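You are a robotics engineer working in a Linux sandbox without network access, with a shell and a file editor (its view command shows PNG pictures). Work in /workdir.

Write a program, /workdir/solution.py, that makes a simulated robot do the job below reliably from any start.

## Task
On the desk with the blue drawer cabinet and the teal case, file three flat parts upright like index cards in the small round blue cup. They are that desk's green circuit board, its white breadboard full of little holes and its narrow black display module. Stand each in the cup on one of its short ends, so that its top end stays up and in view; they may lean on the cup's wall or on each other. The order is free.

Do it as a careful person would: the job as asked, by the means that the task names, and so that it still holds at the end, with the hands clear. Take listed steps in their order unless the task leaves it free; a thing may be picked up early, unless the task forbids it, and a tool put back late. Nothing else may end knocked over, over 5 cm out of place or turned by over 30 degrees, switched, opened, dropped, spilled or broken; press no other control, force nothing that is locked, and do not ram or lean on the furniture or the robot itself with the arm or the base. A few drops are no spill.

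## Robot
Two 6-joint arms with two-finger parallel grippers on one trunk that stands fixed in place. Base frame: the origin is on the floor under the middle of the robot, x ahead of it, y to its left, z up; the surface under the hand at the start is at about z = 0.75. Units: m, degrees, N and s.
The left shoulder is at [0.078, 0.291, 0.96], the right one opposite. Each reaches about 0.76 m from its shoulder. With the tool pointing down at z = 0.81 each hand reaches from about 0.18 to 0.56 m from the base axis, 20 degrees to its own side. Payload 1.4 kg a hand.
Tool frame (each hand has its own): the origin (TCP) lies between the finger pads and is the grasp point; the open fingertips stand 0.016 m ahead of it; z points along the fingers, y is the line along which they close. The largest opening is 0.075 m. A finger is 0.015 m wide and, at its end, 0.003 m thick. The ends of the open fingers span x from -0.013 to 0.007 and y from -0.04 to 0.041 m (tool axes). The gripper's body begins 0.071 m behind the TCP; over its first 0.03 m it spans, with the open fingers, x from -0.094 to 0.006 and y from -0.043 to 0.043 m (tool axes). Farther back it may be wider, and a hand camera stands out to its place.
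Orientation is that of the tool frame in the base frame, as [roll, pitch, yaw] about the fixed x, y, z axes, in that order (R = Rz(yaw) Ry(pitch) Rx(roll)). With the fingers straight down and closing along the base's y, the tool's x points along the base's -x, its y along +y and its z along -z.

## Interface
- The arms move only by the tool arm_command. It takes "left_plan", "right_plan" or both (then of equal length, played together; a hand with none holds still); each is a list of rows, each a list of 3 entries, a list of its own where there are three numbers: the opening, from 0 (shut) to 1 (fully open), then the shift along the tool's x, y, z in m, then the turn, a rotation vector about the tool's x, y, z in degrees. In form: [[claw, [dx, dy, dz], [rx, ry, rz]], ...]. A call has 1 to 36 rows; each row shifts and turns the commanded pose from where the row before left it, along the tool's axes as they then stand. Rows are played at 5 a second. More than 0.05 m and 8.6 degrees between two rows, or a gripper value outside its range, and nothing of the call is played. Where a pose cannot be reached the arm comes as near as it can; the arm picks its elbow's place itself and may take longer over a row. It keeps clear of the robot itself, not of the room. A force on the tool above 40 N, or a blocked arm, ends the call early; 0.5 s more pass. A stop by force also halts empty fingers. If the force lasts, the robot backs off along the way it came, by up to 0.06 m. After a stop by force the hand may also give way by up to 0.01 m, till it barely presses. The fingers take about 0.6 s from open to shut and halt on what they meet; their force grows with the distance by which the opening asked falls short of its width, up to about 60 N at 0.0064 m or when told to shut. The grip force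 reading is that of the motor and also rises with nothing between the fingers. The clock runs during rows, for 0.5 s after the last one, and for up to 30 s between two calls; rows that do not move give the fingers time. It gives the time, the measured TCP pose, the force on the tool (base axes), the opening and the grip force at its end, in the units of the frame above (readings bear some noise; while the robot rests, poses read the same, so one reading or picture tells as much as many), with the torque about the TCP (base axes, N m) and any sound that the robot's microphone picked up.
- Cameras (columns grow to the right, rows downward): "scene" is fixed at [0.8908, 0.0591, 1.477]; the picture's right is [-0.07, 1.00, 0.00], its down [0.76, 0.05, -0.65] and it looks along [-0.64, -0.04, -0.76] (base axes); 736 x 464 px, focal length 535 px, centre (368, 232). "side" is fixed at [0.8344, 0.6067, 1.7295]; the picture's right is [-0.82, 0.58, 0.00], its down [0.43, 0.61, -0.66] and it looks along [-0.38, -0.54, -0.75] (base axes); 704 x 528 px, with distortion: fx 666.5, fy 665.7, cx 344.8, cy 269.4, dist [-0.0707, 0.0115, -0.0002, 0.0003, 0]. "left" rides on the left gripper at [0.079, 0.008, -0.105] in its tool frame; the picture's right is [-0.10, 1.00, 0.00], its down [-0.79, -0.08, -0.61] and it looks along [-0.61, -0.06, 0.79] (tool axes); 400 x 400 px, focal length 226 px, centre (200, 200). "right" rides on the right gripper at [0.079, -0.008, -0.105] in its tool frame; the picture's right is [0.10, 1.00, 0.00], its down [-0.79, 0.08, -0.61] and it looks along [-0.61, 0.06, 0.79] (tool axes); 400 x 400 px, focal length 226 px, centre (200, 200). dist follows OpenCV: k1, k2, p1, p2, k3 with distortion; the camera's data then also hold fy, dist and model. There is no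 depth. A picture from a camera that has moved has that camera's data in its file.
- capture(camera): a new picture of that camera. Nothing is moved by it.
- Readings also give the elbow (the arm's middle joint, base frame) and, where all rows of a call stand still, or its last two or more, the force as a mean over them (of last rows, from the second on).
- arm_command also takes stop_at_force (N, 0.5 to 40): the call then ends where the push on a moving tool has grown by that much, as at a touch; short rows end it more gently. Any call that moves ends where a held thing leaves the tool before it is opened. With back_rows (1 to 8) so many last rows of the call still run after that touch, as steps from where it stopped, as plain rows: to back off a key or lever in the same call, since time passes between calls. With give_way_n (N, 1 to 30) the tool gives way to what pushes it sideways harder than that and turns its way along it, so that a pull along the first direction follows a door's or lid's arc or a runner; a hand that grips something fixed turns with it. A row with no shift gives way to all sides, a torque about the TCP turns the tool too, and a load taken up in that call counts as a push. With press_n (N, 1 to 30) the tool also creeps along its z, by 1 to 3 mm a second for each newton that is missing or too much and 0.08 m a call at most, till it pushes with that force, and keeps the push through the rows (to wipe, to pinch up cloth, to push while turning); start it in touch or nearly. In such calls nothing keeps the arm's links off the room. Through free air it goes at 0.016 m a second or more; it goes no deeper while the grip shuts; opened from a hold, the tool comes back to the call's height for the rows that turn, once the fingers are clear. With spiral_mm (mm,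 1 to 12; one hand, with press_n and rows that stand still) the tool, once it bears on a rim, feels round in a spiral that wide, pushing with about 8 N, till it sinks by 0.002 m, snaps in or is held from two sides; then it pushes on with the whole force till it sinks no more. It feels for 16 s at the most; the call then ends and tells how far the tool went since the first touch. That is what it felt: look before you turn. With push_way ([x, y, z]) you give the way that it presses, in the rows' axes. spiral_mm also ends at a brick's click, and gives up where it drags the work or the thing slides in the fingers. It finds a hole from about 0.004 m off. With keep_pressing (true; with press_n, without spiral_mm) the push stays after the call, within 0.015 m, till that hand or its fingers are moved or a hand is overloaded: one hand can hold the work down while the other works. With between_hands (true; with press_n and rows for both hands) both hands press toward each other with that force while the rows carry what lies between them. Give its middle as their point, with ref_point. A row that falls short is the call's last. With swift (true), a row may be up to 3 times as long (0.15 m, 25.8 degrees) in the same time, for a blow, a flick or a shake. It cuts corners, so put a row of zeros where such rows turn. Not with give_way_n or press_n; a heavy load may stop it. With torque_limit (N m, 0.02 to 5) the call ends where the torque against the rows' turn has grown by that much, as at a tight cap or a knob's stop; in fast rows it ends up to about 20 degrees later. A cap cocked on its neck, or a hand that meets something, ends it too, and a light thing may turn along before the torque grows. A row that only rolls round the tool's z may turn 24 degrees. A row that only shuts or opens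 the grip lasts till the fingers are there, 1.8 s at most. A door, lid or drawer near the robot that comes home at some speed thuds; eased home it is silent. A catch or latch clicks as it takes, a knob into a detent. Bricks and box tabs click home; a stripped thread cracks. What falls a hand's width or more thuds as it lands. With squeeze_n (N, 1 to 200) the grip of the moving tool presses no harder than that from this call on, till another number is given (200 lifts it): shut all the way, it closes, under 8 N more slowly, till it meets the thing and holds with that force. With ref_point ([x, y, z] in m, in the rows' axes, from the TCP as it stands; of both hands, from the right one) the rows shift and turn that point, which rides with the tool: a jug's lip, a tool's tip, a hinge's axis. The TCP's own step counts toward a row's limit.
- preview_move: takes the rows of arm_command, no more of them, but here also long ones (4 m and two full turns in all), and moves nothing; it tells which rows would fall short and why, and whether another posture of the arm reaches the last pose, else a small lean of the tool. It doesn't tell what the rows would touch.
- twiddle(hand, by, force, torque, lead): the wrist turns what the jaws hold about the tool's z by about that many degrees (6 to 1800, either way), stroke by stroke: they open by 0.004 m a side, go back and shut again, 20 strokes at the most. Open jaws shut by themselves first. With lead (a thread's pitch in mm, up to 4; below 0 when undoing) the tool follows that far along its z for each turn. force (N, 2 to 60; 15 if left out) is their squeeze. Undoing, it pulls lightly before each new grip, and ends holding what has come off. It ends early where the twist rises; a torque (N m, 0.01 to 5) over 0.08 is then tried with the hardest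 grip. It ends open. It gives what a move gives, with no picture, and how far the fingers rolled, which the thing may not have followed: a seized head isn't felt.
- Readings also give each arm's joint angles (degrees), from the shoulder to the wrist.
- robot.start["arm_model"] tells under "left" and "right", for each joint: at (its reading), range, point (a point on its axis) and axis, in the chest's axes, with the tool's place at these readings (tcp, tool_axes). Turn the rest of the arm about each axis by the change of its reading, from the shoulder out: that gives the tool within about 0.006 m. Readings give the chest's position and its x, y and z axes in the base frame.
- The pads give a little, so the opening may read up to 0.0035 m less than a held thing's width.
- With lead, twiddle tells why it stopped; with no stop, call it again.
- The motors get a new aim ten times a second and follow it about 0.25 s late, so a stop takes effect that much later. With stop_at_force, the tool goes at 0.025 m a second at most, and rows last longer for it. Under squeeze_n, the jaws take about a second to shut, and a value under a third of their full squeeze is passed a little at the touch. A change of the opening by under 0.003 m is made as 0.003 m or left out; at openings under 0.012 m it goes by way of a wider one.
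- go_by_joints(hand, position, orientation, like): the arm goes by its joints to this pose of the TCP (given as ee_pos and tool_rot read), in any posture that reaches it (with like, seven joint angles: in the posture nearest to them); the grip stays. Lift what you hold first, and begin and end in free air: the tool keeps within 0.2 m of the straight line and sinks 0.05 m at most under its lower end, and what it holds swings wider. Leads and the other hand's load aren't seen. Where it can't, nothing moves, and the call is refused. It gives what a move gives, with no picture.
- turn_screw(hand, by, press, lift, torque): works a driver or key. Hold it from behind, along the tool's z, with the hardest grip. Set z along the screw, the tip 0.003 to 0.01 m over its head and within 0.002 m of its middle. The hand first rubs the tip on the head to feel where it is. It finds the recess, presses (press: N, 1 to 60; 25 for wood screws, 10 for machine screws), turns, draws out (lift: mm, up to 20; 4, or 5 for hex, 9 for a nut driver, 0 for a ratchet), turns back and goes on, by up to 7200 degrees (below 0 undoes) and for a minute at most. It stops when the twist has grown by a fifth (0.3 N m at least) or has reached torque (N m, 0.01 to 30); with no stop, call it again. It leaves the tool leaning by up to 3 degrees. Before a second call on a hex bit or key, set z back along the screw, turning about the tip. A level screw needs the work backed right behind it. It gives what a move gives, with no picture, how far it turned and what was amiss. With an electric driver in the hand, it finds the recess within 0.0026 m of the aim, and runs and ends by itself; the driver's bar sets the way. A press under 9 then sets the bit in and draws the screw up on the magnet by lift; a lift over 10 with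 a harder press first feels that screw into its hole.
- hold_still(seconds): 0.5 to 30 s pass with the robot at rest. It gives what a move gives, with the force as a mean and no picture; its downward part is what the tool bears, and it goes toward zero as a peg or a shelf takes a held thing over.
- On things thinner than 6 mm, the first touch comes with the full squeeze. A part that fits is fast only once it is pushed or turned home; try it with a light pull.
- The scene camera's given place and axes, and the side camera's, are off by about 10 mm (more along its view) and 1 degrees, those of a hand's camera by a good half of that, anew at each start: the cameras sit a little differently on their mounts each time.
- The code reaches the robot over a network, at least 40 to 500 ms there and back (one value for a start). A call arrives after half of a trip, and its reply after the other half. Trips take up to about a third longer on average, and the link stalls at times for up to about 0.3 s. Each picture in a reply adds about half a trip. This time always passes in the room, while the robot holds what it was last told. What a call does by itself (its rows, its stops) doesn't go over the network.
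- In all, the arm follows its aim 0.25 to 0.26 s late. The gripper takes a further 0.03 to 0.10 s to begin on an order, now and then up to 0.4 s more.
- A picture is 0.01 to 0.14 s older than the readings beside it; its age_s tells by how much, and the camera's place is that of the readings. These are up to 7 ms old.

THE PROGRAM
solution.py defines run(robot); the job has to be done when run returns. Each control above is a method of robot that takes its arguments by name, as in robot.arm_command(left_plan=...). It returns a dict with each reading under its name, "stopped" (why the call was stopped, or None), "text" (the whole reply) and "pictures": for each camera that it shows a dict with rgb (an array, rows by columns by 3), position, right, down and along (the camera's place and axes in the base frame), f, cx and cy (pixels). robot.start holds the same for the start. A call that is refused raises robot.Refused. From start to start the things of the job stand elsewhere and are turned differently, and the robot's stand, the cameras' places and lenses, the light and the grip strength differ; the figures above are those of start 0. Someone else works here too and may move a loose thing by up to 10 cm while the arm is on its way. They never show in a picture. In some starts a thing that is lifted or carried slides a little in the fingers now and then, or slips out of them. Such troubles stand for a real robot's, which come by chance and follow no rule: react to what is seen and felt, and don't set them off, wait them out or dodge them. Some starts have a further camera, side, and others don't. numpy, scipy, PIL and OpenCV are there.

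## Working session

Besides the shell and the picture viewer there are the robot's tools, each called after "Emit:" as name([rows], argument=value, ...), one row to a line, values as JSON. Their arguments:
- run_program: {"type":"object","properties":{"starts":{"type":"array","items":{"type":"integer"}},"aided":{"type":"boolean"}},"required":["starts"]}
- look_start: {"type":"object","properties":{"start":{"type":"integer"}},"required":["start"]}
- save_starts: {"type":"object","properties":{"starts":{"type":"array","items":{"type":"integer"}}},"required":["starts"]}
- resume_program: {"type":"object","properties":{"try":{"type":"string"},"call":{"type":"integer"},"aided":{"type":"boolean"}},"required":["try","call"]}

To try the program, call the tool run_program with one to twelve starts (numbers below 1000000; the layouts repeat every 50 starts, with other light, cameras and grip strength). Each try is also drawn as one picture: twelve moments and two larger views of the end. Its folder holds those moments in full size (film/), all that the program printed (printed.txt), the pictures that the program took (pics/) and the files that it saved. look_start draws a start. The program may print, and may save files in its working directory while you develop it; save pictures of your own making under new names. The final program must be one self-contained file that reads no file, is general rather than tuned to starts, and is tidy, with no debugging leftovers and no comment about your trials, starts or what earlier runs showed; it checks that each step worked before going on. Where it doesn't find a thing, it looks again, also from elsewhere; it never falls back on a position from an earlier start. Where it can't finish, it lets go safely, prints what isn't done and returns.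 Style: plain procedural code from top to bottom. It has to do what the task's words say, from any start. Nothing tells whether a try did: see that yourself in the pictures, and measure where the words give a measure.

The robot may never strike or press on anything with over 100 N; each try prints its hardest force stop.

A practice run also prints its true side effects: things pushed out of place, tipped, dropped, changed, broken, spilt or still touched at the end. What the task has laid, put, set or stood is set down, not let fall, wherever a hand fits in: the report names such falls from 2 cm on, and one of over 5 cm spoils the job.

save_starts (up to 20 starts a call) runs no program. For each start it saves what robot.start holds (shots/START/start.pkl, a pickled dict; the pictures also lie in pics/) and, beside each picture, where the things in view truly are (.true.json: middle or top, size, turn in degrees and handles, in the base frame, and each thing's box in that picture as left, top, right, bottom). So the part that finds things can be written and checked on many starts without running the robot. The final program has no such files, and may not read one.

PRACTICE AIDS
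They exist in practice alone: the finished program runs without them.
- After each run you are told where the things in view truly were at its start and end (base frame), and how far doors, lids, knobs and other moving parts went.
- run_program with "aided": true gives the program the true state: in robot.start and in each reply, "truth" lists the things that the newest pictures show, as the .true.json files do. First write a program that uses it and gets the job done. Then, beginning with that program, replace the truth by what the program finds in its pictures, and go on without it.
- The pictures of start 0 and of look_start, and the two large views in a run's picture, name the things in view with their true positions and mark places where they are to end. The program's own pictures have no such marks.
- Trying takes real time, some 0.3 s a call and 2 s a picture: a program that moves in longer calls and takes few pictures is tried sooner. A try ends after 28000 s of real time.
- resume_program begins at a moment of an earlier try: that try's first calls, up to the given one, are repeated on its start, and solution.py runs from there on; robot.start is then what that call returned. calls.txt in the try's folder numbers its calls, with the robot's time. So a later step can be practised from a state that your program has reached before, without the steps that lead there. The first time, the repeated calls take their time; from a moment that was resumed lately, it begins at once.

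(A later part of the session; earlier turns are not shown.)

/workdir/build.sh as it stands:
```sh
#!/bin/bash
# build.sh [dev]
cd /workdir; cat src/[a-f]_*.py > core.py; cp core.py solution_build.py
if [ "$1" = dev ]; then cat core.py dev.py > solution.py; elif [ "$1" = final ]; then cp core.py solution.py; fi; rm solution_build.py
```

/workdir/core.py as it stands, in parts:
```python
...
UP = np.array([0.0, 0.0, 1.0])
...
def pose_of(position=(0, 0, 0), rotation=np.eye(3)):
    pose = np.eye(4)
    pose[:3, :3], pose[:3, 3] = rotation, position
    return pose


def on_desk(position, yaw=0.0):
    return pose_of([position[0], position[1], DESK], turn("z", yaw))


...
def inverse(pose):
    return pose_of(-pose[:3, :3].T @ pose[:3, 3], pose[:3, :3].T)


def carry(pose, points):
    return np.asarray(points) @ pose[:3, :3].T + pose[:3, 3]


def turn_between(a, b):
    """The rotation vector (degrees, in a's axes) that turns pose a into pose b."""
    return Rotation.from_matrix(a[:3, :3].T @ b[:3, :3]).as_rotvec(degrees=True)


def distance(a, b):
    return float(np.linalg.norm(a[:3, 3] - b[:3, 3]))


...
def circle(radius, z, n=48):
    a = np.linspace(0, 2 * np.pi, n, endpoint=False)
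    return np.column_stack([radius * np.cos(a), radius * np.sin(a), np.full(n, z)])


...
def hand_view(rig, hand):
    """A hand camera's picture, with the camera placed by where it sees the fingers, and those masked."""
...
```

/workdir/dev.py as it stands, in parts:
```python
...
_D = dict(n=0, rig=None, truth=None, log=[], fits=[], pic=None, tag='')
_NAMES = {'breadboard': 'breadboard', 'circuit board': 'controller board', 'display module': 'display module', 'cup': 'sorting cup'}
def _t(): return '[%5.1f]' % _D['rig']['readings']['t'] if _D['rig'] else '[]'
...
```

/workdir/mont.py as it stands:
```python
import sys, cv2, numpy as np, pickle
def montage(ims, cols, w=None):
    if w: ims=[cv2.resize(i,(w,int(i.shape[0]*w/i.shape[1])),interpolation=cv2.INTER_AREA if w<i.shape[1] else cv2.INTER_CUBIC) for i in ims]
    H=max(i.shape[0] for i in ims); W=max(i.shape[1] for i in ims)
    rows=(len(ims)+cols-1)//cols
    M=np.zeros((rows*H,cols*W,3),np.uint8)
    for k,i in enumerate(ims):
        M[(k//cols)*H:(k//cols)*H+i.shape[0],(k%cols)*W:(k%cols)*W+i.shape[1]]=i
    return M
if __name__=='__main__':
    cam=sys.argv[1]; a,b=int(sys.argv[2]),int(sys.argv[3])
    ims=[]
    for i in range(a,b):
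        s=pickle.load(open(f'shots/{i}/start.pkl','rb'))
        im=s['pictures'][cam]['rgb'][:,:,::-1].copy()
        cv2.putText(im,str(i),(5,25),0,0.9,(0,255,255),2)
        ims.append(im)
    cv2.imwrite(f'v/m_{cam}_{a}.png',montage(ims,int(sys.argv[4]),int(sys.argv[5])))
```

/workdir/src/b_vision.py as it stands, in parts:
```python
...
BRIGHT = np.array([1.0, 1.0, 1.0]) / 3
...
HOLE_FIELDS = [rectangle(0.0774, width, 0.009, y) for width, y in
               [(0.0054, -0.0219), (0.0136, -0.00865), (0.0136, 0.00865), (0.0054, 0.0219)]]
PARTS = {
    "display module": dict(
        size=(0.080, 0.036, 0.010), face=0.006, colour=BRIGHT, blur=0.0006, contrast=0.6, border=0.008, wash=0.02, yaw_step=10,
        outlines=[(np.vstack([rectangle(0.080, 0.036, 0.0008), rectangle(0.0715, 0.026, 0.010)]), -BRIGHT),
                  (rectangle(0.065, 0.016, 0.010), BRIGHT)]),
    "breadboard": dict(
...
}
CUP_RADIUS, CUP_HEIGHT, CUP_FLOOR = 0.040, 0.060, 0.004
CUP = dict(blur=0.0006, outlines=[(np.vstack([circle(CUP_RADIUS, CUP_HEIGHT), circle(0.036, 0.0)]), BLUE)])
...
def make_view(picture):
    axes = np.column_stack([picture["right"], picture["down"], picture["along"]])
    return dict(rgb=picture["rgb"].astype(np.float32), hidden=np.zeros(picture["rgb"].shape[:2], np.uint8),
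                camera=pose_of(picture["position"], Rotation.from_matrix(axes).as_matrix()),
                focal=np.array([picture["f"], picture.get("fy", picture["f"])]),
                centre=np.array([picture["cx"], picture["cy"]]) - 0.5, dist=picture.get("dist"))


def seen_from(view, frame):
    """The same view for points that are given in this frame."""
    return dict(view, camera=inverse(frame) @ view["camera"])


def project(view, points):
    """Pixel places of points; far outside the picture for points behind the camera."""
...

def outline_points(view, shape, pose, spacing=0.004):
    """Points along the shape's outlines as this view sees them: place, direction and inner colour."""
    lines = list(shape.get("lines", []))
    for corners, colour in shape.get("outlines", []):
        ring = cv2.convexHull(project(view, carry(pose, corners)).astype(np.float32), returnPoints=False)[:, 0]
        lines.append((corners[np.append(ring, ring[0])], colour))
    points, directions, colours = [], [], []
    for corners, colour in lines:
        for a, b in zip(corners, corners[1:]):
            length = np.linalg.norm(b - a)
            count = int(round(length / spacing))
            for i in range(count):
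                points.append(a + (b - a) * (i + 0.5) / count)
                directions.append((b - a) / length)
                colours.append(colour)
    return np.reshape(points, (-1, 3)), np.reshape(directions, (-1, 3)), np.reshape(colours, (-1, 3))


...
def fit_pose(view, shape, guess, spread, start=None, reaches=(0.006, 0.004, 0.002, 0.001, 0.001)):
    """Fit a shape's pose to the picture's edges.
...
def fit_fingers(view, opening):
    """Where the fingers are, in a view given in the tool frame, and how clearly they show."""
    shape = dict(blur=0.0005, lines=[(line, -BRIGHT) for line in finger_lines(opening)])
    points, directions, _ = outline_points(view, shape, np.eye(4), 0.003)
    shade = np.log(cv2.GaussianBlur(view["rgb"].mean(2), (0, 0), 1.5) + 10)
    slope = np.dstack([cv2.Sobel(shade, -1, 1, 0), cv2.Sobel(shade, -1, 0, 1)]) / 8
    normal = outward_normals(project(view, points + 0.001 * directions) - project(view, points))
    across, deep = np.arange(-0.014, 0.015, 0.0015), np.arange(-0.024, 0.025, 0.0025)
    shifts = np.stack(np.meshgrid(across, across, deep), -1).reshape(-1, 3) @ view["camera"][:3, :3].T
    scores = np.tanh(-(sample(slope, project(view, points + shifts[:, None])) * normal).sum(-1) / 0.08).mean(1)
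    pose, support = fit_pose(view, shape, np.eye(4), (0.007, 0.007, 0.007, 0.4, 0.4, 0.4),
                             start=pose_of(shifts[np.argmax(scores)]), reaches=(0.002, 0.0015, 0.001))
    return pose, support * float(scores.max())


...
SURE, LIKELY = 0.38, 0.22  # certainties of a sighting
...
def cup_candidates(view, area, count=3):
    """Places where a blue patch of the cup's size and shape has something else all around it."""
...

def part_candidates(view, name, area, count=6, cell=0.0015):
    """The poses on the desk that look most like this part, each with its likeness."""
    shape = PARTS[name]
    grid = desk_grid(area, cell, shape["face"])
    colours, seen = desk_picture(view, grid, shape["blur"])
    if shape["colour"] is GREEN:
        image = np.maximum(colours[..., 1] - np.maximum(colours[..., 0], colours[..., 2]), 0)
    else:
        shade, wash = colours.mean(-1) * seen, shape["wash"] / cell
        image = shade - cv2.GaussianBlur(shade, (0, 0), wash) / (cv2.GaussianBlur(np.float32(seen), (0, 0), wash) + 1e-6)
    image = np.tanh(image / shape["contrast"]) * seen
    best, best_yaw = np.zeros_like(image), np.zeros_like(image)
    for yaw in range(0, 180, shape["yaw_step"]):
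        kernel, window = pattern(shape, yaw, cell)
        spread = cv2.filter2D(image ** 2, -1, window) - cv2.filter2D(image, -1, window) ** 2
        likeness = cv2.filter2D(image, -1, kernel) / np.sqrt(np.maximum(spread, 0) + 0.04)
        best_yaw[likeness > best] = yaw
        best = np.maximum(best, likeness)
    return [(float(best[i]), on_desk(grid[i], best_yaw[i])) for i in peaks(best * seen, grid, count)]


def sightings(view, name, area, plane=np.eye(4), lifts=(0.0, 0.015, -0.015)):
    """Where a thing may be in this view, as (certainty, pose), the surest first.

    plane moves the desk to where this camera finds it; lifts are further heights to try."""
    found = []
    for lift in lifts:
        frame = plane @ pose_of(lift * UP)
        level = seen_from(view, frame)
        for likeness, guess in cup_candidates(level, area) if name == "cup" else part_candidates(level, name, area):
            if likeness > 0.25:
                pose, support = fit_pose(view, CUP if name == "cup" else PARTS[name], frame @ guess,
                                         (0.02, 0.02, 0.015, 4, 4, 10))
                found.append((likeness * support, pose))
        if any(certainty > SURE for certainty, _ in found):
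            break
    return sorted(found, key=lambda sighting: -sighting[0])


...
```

```bash
cd /workdir && head -42 runs/006_start18/printed.txt | cut -c1-150; echo ......; grep -v "find\|fingers" runs/006_start0/printed.txt | head -70 | cut -c1-150
```

```text
[ 13.5] survey #1 cup scene [348. 166.] 3 TRUE [0.331, 0.182, 0.78] yaw 40.0 tilt 0
filing ('right', 58.30735302191034) 0
[ 13.5] survey #2 display module scene [414. -27.] 146 TRUE [0.397, -0.01, 0.755] yaw -34.0 tilt 0
STEP file right 0.0 q [ 25.  68.  53.  67.  12. -58.] lean 14 to 
[ 26.8]    #3 find [22.7 -5.3 -2.8][1.3 1.4 3.3] sup 1.00
display module: it lies elsewhere than on the map
[ 38.0] survey #4 display module scene [399. -10.] 146 TRUE [0.397, -0.01, 0.755] yaw -34.0 tilt 0
STEP file right 0.0 q [ 28.  65.  57.  64.  12. -61.] lean 14 to 
[ 49.8]    #5 find [ 0.1 -2.5 -4.1][0.3 3.5 3.2] sup 1.00
[ 57.8]    #6 find [ -0.1 -61.2   6. ][-0.3  1.4  0.2] sup 1.00
display module: it was lost from view
[ 60.3]    fingers 0.068 moved [-0.1 -0.8 -0.2]
[ 74.3] survey #7 display module scene [438.  44.] 146 TRUE [0.435, 0.041, 0.755] yaw -34.0 tilt 0
STEP move right 1.7 q [48. 65. 55. 60. -0. 98.] lean 0 to [385.   5.]
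[ 89.0]    #8 find [ 2.1 -8.9  2.8][-0.5 -1.8  3.7] sup 1.00
[ 97.7]    #9 find [0.3 3.4 2.2][-1.1  1.3 -0.5] sup 0.96
[103.8]    #10 find [ 2.8 -0.7  0.9][-0.   0.7  0.2] sup 0.87
[105.7]    #11 find [-0.2 -0.3  0.1][-0.2  0.1  0. ] sup 0.87
[113.2]    touch off [2.5 5.  3.9] [1.4 0.  0.2] F [-2.3, -2.5, 5.0]
[113.2]    #12 fit display module 0.89 change [-0.1  0.6 -0.6][-0.3  0.2 -0.2]
[116.8]    fingers 0.0351 moved [-1.7 -2.9 -0.8]
[118.4]    #13 hold change [ 0.2  0.1 -4.1][ 1.1 -0.2 -0.5] sup 0.86 w 0.0351
[122.4]    #14 hold change [-0.1  0.1 -0. ][-0.3 -0.3  0.1] sup 0.72 w 0.0351
[131.2]    touch off [ 2.5  3.5 -4.9] [0.6 0.1 0.1] F [-0.4, 0.0, 2.8]
[134.2]    fingers 0.0483 moved [ 0.1  0.2 -0.7]
[146.5] survey #15 display module scene [389.  14.] 130 TRUE [0.383, 0.003, 0.755] yaw -50.0 tilt 0
STEP file right 0.0 q [ 29.  57.  74.  51.  14. -79.] lean 14 to 
[159.8]    #16 find [-4.   8.7 -4.4][-1.   2.8  3.7] sup 0.99
[168.7]    #17 find [2.7 2.2 3.9][-1.1  1.8 -0.1] sup 1.00
[174.5]    #18 find [ 0.6 -0.2  0.9][ 0.1  0.3 -0.1] sup 1.00
[182.1]    touch off [6.2 4.  3.3] [-1.8 -0.2 -0.5] F [-2.0, -1.6, 5.2]
[182.1]    #19 fit display module 1.00 change [ 0.8 -0.2 -0.8][-0.   0.5 -0. ]
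[185.5]    fingers 0.0356 moved [-1.3 -0.3 -0.5]
[187.2]    #20 hold change [ 2.2  1.7 -4.4][ 1.1 -1.5  2.6] sup 0.88 w 0.0356
[197.0]    #21 cup [339.4 198.8 763.9] axis [-4.9 -0.9] sup 0.94 TRUE [0.331, 0.182, 0.78] yaw 40.0 tilt 0
[197.0]    #21 hold change [-0.1 -0.   0.5][-0.2  1.1 -0.1] sup 1.00 w 0.0356
[204.5]    #22 hold change [0.  0.2 0.4][ 0.6  1.2 -0.3] sup 0.98 w 0.0356
[204.5]    #22 fit cup 0.03 change [-2.   2.1 -0.3][ 0.1  0.2 -0. ]
display module: the cup was lost from view
[215.2]    #23 hold change [-0.1 -0.2  0.1][-0.3 -0.5  0.3] sup 1.00 w 0.0356
[222.7]    touch off [ 0.7  0.5 -4. ] [-0.1  0.2  0.2] F [-1.6, -0.2, 2.7]
[225.8]    fingers 0.0475 moved [2.2 2.3 0.7]
......
[ 11.1] survey #1 cup scene [548. 140.] 2 
filing ('right', 42.07082963390267) 0
[ 11.1] survey #2 display module scene [576.  27.] 8 TRUE [0.576, 0.048, 0.755] yaw -173.0 tilt 0
STEP move right 2.4 q [ 35.  68.  54.  24. -16. -22.] lean 38 to [360. -45.]
display module: it lies elsewhere than on the map
[ 33.1] survey #4 display module scene [581.  59.] 8 TRUE [0.576, 0.048, 0.755] yaw -173.0 tilt 0
STEP move right 2.6 q [ 39.  70.  49.  27. -18. -25.] lean 38 to [385. -20.]
[ 62.1]    touch off [3.3 2.5 8.5] [-0.3 -0.8  0.4] F [-1.1, -2.1, 1.6]
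[ 62.1]    #8 fit display module 0.90 change [-1.5  0.3 -0.3][-0.   0.1  0.1]
[ 77.5] survey #9 display module scene [580.  57.] 8 TRUE [0.576, 0.048, 0.755] yaw -173.0 tilt 0
STEP move right 2.5 q [ 39.  69.  51.  26. -18. -25.] lean 38 to [385. -20.]
[108.1]    touch off [3.6 2.1 0.3] [-0.6 -1.3  0.6] F [-1.5, -0.6, 3.3]
[108.1]    #13 fit display module 0.86 change [-1.4  0.4 -1.2][-0.2  0.3  0. ]
[112.5]    #14 hold change [ 1.9  0.1 -2.6][-1.   2.7 -0.1] sup 0.78 w 0.0352
[120.1]    #15 hold change [-3.  -0.   0.3][-0.2 -0.9  0. ] sup 0.78 w 0.0352
[128.0]    touch off [ 2.2  1.9 -7.6] [-0.2  0.  -0. ] F [-1.4, -1.5, 5.5]
[142.8] survey #16 display module scene [389. -24.] 162 TRUE [0.384, -0.028, 0.755] yaw 161.0 tilt 0
STEP file right 0.0 q [ 29.  70.  48.  71.  10. -46.] lean 14 to 
[169.8]    touch off [5.7 2.7 3.6] [-1.2 -1.3 -0.4] F [1.9, 0.8, 4.1]
[169.8]    #20 fit display module 0.89 change [ 0.1 -0.3 -1.2][-0.2 -0.9  0.1]
[174.1]    #21 hold change [ 1.3  0.6 -3.8][ 0.7 -2.1  1.3] sup 0.88 w 0.0352
[181.1]    #22 cup [552.1 173.7 761.4] axis [-1.9 -0.5] sup 0.92 TRUE [0.55, 0.162, 0.78] yaw -6.0 tilt 0
[181.1]    #22 hold change [ 0.1 -0.1 -0.7][-0.2 -0.  -0. ] sup 0.88 w 0.0352
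[187.3]    #23 hold change [-0.3  0.2  1.7][ 0.9  1.2 -0.4] sup 0.95 w 0.0352
[187.3]    #23 fit cup 0.35 change [-1.3 -3.2 -2.4][-0.1 -0.  -0. ]
[190.1]    #24 hold change [0.  0.  0.1][ 0.2  0.  -0.1] sup 0.93 w 0.0352
[190.1]    #24 fit cup 0.32 change [-1.1 -2.8 -0.3][-0.   0.1 -0. ]
[192.7]    #25 fit cup 0.80 change [-2.1  0.6  0.8][ 0.5 -0.  -0. ]
[197.0]    #26 fit cup 0.95 change [-0.2  1.3  0.5][ 0.6 -0.3 -0. ]
[199.5]    touch off [ 0.2  0.  -0.9] [-0.2  0.5 -0.5] F [-3.6, -2.8, 1.9]
[208.1]    #27 cup [552.1 173.5 761.7] axis [-1.8 -1.2] sup 0.91 TRUE [0.55, 0.162, 0.78] yaw -6.0 tilt 0
[208.1] FILED display module TRUE [0.567, 0.176, 0.794] yaw -137.0 tilt 77
[217.2] survey #28 breadboard scene [ 348. -158.] 138 TRUE [0.348, -0.161, 0.754] yaw -42.0 tilt 0
STEP file right 0.0 q [ 48.  29. 128.  23. -14.  90.] lean 14 to 
breadboard: it was lost from view
[247.5] survey #31 breadboard scene [ 349. -155.] 138 TRUE [0.348, -0.161, 0.754] yaw -42.0 tilt 0
STEP file right 0.0 q [ 10.  43. 101.  44.  11. -51.] lean 14 to 
[268.9]    touch off [-0.9  0.1  3. ] [ 0.1 -0.  -0. ] F [-3.2, -1.3, 5.2]
[268.9]    #36 fit breadboard 0.82 change [-0.2 -0.3 -1. ][-1.3  0.2  0. ]
[273.3]    #37 hold change [ 1.2  0.7 -2.9][-0.4  0.5  1.6] sup 0.72 w 0.0546
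[279.9]    #38 cup [551.9 173.1 760.9] axis [-2.  -0.6] sup 0.81 TRUE [0.55, 0.162, 0.78] yaw -6.0 tilt 0
[279.9]    #38 hold change [-4.6  0.1  0.7][-1.6  5.3 -0. ] sup 0.46 w 0.0546
[286.0]    #39 hold change [ 5.3 -0.1 -0.2][-0.  -1.6  0. ] sup 0.64 w 0.0546
[286.0]    #39 fit cup 0.00 change [0. 0. 0.][0. 0. 0.]
breadboard: the cup was lost from view
[295.7]    #40 hold change [-0.1 -0.1 -0.3][-1.2 -1.1 -0.1] sup 0.79 w 0.0546
[301.7]    touch off [ 1.2  0.3 -0.2] [ 0.2 -0.1  0.1] F [-1.9, -1.1, 3.6]
[313.8] survey #41 breadboard scene [ 351. -162.] 137 TRUE [0.35, -0.162, 0.754] yaw -44.0 tilt 0
STEP file right 0.0 q [ 47.  29. 128.  23. -14.  90.] lean 14 to 
breadboard: it was lost from view
[342.2] survey #44 breadboard scene [ 351. -156.] 137 TRUE [0.35, -0.162, 0.754] yaw -44.0 tilt 0
STEP file right 0.0 q [ 47.  30. 127.  24. -14.  89.] lean 14 to 
breadboard: it was lost from view
[370.6] survey #47 breadboard scene [ 351. -156.] 137 TRUE [0.35, -0.162, 0.754] yaw -44.0 tilt 0
STEP file right 0.0 q [ 47.  30. 127.  24. -14.  89.] lean 14 to 
breadboard: it was lost from view
[399.8] survey #50 breadboard scene [ 351. -156.] 137 TRUE [0.35, -0.162, 0.754] yaw -44.0 tilt 0
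STEP file right 0.0 q [ 47.  30. 127.  24. -14.  90.] lean 14 to 
breadboard: it was lost from view
[430.2] survey #53 breadboard scene [ 351. -156.] 137 TRUE [0.35, -0.162, 0.754] yaw -44.0 tilt 0
STEP file right 0.0 q [ 47.  30. 127.  24. -14.  90.] lean 14 to 
breadboard: it was lost from view
[460.4] survey #56 breadboard scene [ 351. -156.] 137 TRUE [0.35, -0.162, 0.754] yaw -44.0 tilt 0
STEP file right 0.0 q [ 47.  30. 127.  24. -14.  90.] lean 14 to 
breadboard: it was lost from view
[489.8] survey #59 circuit board scene [476.  41.] -7 TRUE [0.475, 0.031, 0.755] yaw 172.0 tilt 0
STEP move right 2.0 q [ 43.  61.  63.  37. -21. -46.] lean 28 to [360.   5.]
[519.3]    touch off [4.5 5.1 0.9] [-1.4 -1.2  0.6] F [-0.5, 1.4, 3.5]
[519.3]    #63 fit circuit board 0.76 change [-1.  -0.  -1.1][-0.3 -0.  -0.1]
[523.6]    #64 hold change [-1.6 -0.5 -1.2][-0.7  1.4  1.2] sup 0.88 w 0.0453
```

```bash
cd /workdir && cat > sh.py <<'E'
import sys,cv2
from mont import montage
# sh.py cols width run:n,n,n ...
ims=[]
for a in sys.argv[3:]:
    r,ns=a.split(':')
    for n in ns.split(','):
        for k in (range(int(n.split('-')[0]),int(n.split('-')[1])+1) if '-' in n else [int(n)]):
            im=cv2.imread(f'runs/{r}/d{k:03d}.jpg')
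            if im is not None: ims.append(im[:420] if im.shape[0]==600 and 0 else im)
cv2.imwrite('v/a.png',montage(ims,int(sys.argv[1]),int(sys.argv[2])))
E
python sh.py 4 450 006_start0:22-27,29,30,38,39,88 006_start18:22; grep -v "find\|fingers\|hold\|touch\|survey" runs/006_start18/printed.txt | cut -c1-110 | sed -n 12,60p
```

```text
display module: the cup was lost from view
STEP file right 0.0 q [ 29.  54.  79.  49.  14. -80.] lean 14 to 
[269.7]    #28 fit display module 1.00 change [ 1.   0.1 -0.7][ 0.1  0.5 -0. ]
[284.7]    #30 cup [339.9 197.9 764.2] axis [-4.6 -1.1] sup 0.88 TRUE [0.331, 0.182, 0.78] yaw 40.0 tilt 0
[292.1]    #31 fit cup 0.03 change [-0.4  2.2 -0.5][-0.2 -0.1 -0. ]
display module: the cup was lost from view
STEP move right 1.6 q [ 37.  50.  83.  47.  -0. -91.] lean 0 to [385.   5.]
[360.6]    #38 fit display module 0.89 change [-0.1  0.3 -0.2][-0.   0.6 -0.1]
STEP move right 1.6 q [ 37.  51.  82.  47.   0. -88.] lean 0 to [385.   5.]
[416.2]    #45 fit display module 0.91 change [ 1.  -0.1  0.4][0.1 0.2 0. ]
STEP move right 1.6 q [ 37.  51.  82.  47.   0. -88.] lean 0 to [385. -20.]
[481.3]    #53 fit display module 0.91 change [-1.  -0.1 -0.2][ 0.3  0.3 -0.2]
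STEP drag right 2.1 q [ 15.  27. 122.  30.   0.   0.] lean 0 to [ 309. -261.]
STEP drag right 2.3 q [ 11.  11. 147.   2.  -0.  -0.] lean 20 to [ 304. -280.]
STEP file right 3.0 q [ 34.  22. 140.  20. -14.  78.] lean 14 to 
breadboard: it was lost from view
STEP file right 3.0 q [-13.  32. 123.  33.  11. -54.] lean 14 to 
[664.7]    #73 fit breadboard 0.79 change [-0.3 -0.9 -1.2][ 1.2  0.3 -0.2]
[678.3]    #75 cup [338.9 198.2 764.7] axis [-4.  -1.3] sup 0.99 TRUE [0.331, 0.182, 0.78] yaw 40.0 tilt 0
[686.0]    #76 fit cup 0.03 change [-2.5 -2.  -0.2][0.1 0.  0. ]
breadboard: the cup was lost from view
STEP drag right 2.4 q [ 24.   7. 164. -15.  -7.  75.] lean 25 to [ 294. -296.]
breadboard: it was lost from view
STEP drag right 2.4 q [ 24.   9. 162. -15.  -6.  76.] lean 25 to [ 305. -290.]
breadboard: it was lost from view
STEP file right 2.9 q [ 34.  24. 137.  22. -14.  77.] lean 14 to 
breadboard: it was lost from view
STEP drag right 2.6 q [ 24.   9. 161. -15.  -6.  76.] lean 25 to [ 306. -290.]
breadboard: it was lost from view
STEP file right 0.0 q [46. 62. 64. 68.  2. -8.] lean 14 to 
[929.2]    #101 fit circuit board 0.79 change [-0.2  0.4 -0.4][-0.2 -0.3  0.1]
[944.0]    #103 cup [339.8 197.7 764.8] axis [-4.5 -1.1] sup 0.91 TRUE [0.331, 0.182, 0.78] yaw 40.0 tilt 0
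circuit board: it is out of reach
STEP file right 0.0 q [47. 61. 66. 67.  2. -8.] lean 14 to 
[1011.9]    #110 fit circuit board 0.79 change [0.1 0.3 0.4][ 0.2 -0.1 -0. ]
[1027.0]    #112 cup [339.5 197.7 764.7] axis [-3.9 -1.4] sup 0.97 TRUE [0.331, 0.182, 0.78] yaw 40.0 tilt 0
circuit board: it is out of reach
STEP move right 1.9 q [ 48.  43.  97.  40.   0. -10.] lean 0 to [ 360. -145.]
[1094.6]    #118 fit circuit board 0.76 change [-0.4  0.9  0.3][ 0.1 -0.   0.1]
STEP file right 0.0 q [   8.   27.  132.   18.   14. -104.] lean 14 to 
[1149.7]    #125 fit circuit board 0.84 change [ 1.4  1.1 -0.8][ 0.  -0.1  0.3]
STEP file right 0.0 q [ 41.  47.  93.  50. -10.  43.] lean 14 to 
[1193.0]    #130 fit circuit board 0.67 change [ 0.4 -0.4  0.1][ 0.5 -1.1 -0.2]
[1205.5]    #132 cup [340.  197.3 764.7] axis [-4.7 -0.9] sup 0.90 TRUE [0.331, 0.182, 0.78] yaw 40.0 tilt 0
circuit board: it is out of reach
STEP move right 1.5 q [ 34.  37. 108.  35.   0.  51.] lean 0 to [ 360. -145.]
[1262.0]    #139 fit circuit board 0.71 change [0.  0.5 0.1][ 0.2 -0.1  0.1]
STEP move right 1.5 q [ 34.  36. 109.  34.   0.  50.] lean 0 to [ 360. -145.]
[1320.6]    #147 fit circuit board 0.78 change [-0.8 -0.2 -0.3][ 0.2  0.  -0.2]
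```

View /workdir/v/a.png

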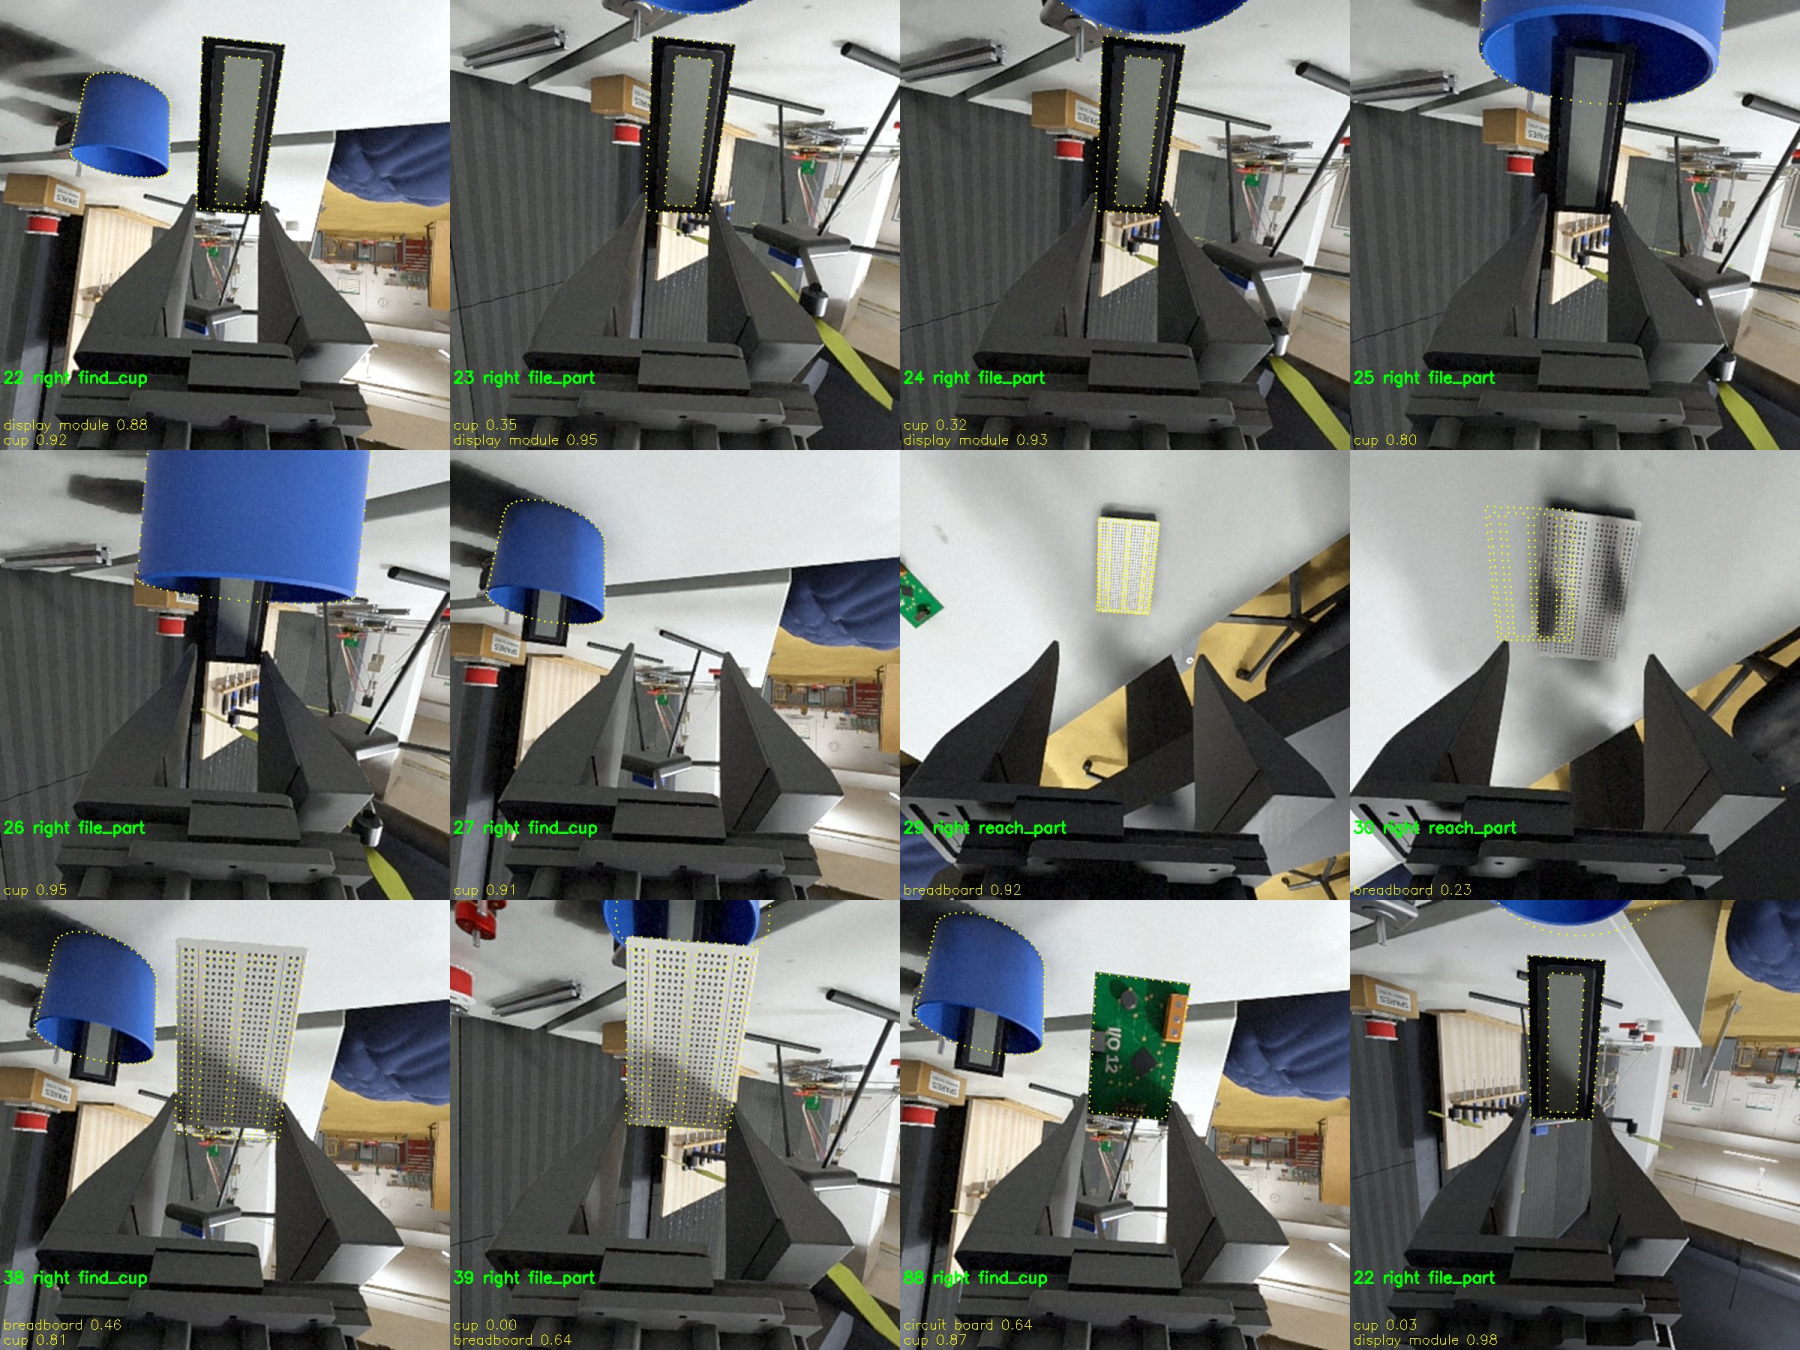

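```bash
cd /workdir && python - <<'E'
s=open('src/b_vision.py').read()
s=s.replace('''CUP_RADIUS, CUP_HEIGHT''','''BREADBOARD_HOLES = dict(PARTS["breadboard"], border=0.006, wash=0.03, spacing=0.0027,
                        outlines=[(field, -BRIGHT) for field in HOLE_FIELDS])
CUP_RADIUS, CUP_HEIGHT''',1)
s=s.replace('def outline_points(view, shape, pose, spacing=0.004):','def outline_points(view, shape, pose):').replace('int(round(length / spacing))','int(round(length / shape.get("spacing", 0.004)))')
s=s.replace('shape = dict(blur=0.0005, lines','shape = dict(blur=0.0005, spacing=0.0035, lines').replace('outline_points(view, shape, np.eye(4), 0.003)','outline_points(view, shape, np.eye(4))')
s=s.replace('''def outline_points(''','''def appearance(view, name, pose):
    """The view and the shape by which to know a thing at about this pose.

    Close up, the breadboard is known by its holes alone, which neither shadows nor a white ground can hide."""
    scale = view["focal"][0] / distance(view["camera"], pose)
    if name != "breadboard" or scale < 1150:
        return view, CUP if name == "cup" else PARTS[name]
    grey = cv2.GaussianBlur(view["rgb"].mean(2), (0, 0), 0.6) + 8
    filled = cv2.morphologyEx(grey, cv2.MORPH_CLOSE, np.ones((1 + 2 * int(0.0011 * scale + 0.5),) * 2))
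    return dict(view, rgb=np.dstack([400 * np.maximum(grey / filled, 0.7) - 200] * 3)), BREADBOARD_HOLES


def outline_points(''',1)
s=s.replace('''def part_candidates(view, name, area, count=6, cell=0.0015):
    """The poses on the desk that look most like this part, each with its likeness."""
    shape = PARTS[name]
''','''def part_candidates(view, shape, area, count=6, cell=0.0015):
    """The poses on the desk that look most like this part, each with its likeness."""
''')
i=s.index('    found = []\n    for lift in lifts'); j=s.index('        if any(certainty > SURE')
s=s[:i]+'''    view, shape = appearance(view, name, plane @ on_desk(area[0]))
    found = []
    for lift in lifts:
        frame = plane @ pose_of(lift * UP)
        level = seen_from(view, frame)
        for likeness, guess in cup_candidates(level, area) if name == "cup" else part_candidates(level, shape, area):
            if likeness > 0.25:
                pose, support = fit_pose(view, shape, frame @ guess, (0.02, 0.02, 0.015, 4, 4, 10))
                found.append((likeness * support, pose))
'''+s[j:]
open('src/b_vision.py','w').write(s)
E
./build.sh; cat > ld.py <<'E'
from core import *
import core,pickle
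np.set_printoptions(precision=1,suppress=True,linewidth=190)
def load(run): return {e['n']:e for e in pickle.load(open(f'runs/{run}/log.pkl','rb'))}
def view_of(e):
    pic=dict(e['pic'],rgb=cv2.imdecode(e['pic']['rgb'],1))
    if e['cam'] in('scene','side'): return make_view(pic)
    rig=dict(readings=e['r'],held=e['held'],mount=e['mount'],fingers=dict(e['fingers']))
    old=core.capture; core.capture=lambda r,c: make_view(pic); v=hand_view(rig,e['cam']); core.capture=old; return v
NM={'breadboard':'breadboard','circuit board':'controller board','display module':'display module','cup':'sorting cup'}
def true_pose(e,name):
    t=[t for t in e['truth'] if t['name']==NM[name] and not(name=='circuit board' and t['centre'][1]<-0.3)][0]; return on_desk(t['centre'],t['yaw'])
def draw(v,shape,P,k=2.5,half=80,txt='',rgb=None):
    c=project(v,P[:3,3]).astype(int); x0,y0=np.clip(c-half,0,np.array(v['rgb'].shape[1::-1])-2*half); rgb=v['rgb'] if rgb is None else rgb
    im=cv2.resize((255*(np.clip(rgb,0,255)[y0:y0+2*half,x0:x0+2*half,::-1]/255)**0.7).astype(np.uint8),None,fx=k,fy=k,interpolation=cv2.INTER_CUBIC)
    for q in project(v,carry(P,outline_points(v,shape,P)[0])): cv2.circle(im,tuple(map(int,((q-[x0,y0]+0.5)*k-0.5).round())),1,(0,0,255),-1)
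    cv2.putText(im,txt,(3,18),0,.6,(255,0,0),2); return im
E
cat > e6.py <<'E'
from ld import *
from mont import montage
ims=[]
for run,ns in (('006_start0',[30,33,34,35,36,37,38,39,40]),('006_start18',[56,57,58,59,68,70,71,72,73,74,75,76])):
    L=load(run)
    for n in ns:
        e=L[n]
        if e['cam']=='scene': continue
        v=view_of(e)
        if e['held']:
            G=v['tool']@e['held']['pose']; w,sh=appearance(v,'breadboard',G); P,s=fit_pose(w,sh,G,(0.005,0.002,0.008,3,8,4)); c=0
        else:
            G=true_pose(e,'breadboard'); w,sh=appearance(v,'breadboard',G); f=sightings(v,'breadboard',((0,0),(.09,.09)),G@inverse(on_desk((0,0)))); c,P=f[0]; P,s=fit_pose(w,sh,P,(.02,.02,.02,5,5,5))
        Q,s2=fit_pose(v,PARTS['breadboard'],P,(.02,.02,.02,5,5,5),reaches=(.002,.001,.001))
        rel=inverse(v['tool'])@P
        print(run,n,'holes' if sh is BREADBOARD_HOLES else 'raw  ','held' if e['held'] else '    ','%.2f %.2f'%(c,s),'raw %.2f'%s2,(inverse(P)@Q)[:3,3]*1000,turn_between(P,Q),'|',(rel if e['held'] else P)[:3,3]*1000,np.degrees((rel if e['held'] else P)[:2,2]))
        ims.append(draw(v,sh,P,2.2,100,str(n),w['rgb'] if len(ims)%2==0 else None))
cv2.imwrite('v/a.png',montage(ims[:12],4))
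E
OMP_NUM_THREADS=1 python e6.py
```

```text
006_start0 30 holes      0.72 0.93 raw 0.45 [0.5 0.7 1.7] [ 1.1 -1.1  0.3] | [ 348.  -155.9  752.2] [-1.  -2.6]
006_start0 33 holes      0.84 0.98 raw 0.94 [ 0.  -0.2  1.1] [-1.6  0.9 -0. ] | [ 347.  -161.7  750. ] [-1.3  0.9]
006_start0 34 holes      0.68 0.93 raw 0.85 [ 0.2 -0.2  1.2] [-1.8  0.9 -0.1] | [ 345.9 -159.9  749.7] [-1.5  0.8]
006_start0 35 holes      0.68 0.93 raw 0.83 [ 0.1 -0.2  1.2] [-1.9  0.5 -0.1] | [ 345.9 -159.8  749.8] [-0.8  0.9]
006_start0 36 holes      0.68 0.91 raw 0.87 [ 0.2 -0.   1. ] [-0.2  0.8 -0. ] | [ 346.1 -159.8  749. ] [-1.6  1. ]
006_start0 37 holes held 0.00 0.90 raw 0.72 [-0.2 -0.   1.1] [ 0.9 -1.1 -0.1] | [29.5 -0.7 25.6] [15.5 -1.5]
006_start0 38 holes held 0.00 0.84 raw 0.44 [-0.1 -0.   0.1] [-1.4 -1.3 -0.1] | [29.5 -0.6 26. ] [16.  -2.4]
006_start0 39 holes held 0.00 0.79 raw 0.56 [ 0.2  0.1 -0.3] [-0.1 -3.2  0.2] | [24.1 -0.4 24.1] [16.4 -2.5]
006_start0 40 holes held 0.00 0.90 raw 0.75 [-0.1  0.   1.2] [ 1.5 -1.8 -0.3] | [29.5 -0.6 25.7] [16. -2.]
006_start18 57 raw        0.50 0.94 raw 0.94 [ 0.  0. -0.] [ 0.  -0.1 -0. ] | [ 318.4 -235.4  751.9] [-0.4  2.2]
006_start18 58 holes      0.78 0.98 raw 0.89 [ 0.  -0.4  0.6] [1.  0.1 0.1] | [ 317.2 -231.6  750.8] [-0.3  1.3]
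006_start18 59 holes      0.68 0.95 raw 0.78 [-0.  -0.4  0.6] [0.9 0.2 0.2] | [ 317.6 -230.7  751. ] [-0.7  1.3]
006_start18 68 holes      0.62 0.91 raw 0.68 [0.5 0.3 1.3] [ 2.7 -1.7 -0. ] | [ 311.6 -259.   753.2] [-1.  -0.7]
006_start18 70 raw        0.49 0.92 raw 0.92 [ 0. -0. -0.] [ 0.  -0.1  0. ] | [ 303.8 -269.5  749.4] [-1.5  1.6]
006_start18 71 holes      0.83 1.00 raw 0.97 [-0.1 -0.1  1.3] [-0.5  0.8  0.1] | [ 300.6 -266.3  747.3] [-1.2  1.9]
006_start18 72 holes      0.73 0.95 raw 0.85 [-0.2 -0.2  1.5] [-0.2  1.2  0.2] | [ 300.7 -264.6  747.4] [-1.3  2.7]
006_start18 73 holes      0.72 0.90 raw 0.79 [-0.1 -0.1  1.4] [-2.3  1.  -0.1] | [ 301.6 -264.5  746.2] [-1.9  2.5]
006_start18 74 holes held 0.00 0.89 raw 0.77 [0.2 0.1 1.7] [-0.5 -0.9  0.2] | [30.6 -0.1 24.8] [15.5  0.1]
006_start18 75 holes held 0.00 0.84 raw 0.48 [-0.8  0.   3.4] [-0.3  0.1 -0.5] | [30.6 -0.1 24.9] [16.9 -0. ]
006_start18 76 holes held 0.00 0.79 raw 0.48 [ 0.4 -0.6  1.2] [-4.7 -3.3  0.2] | [25.2  0.1 24.1] [15.1 -2.2]
```

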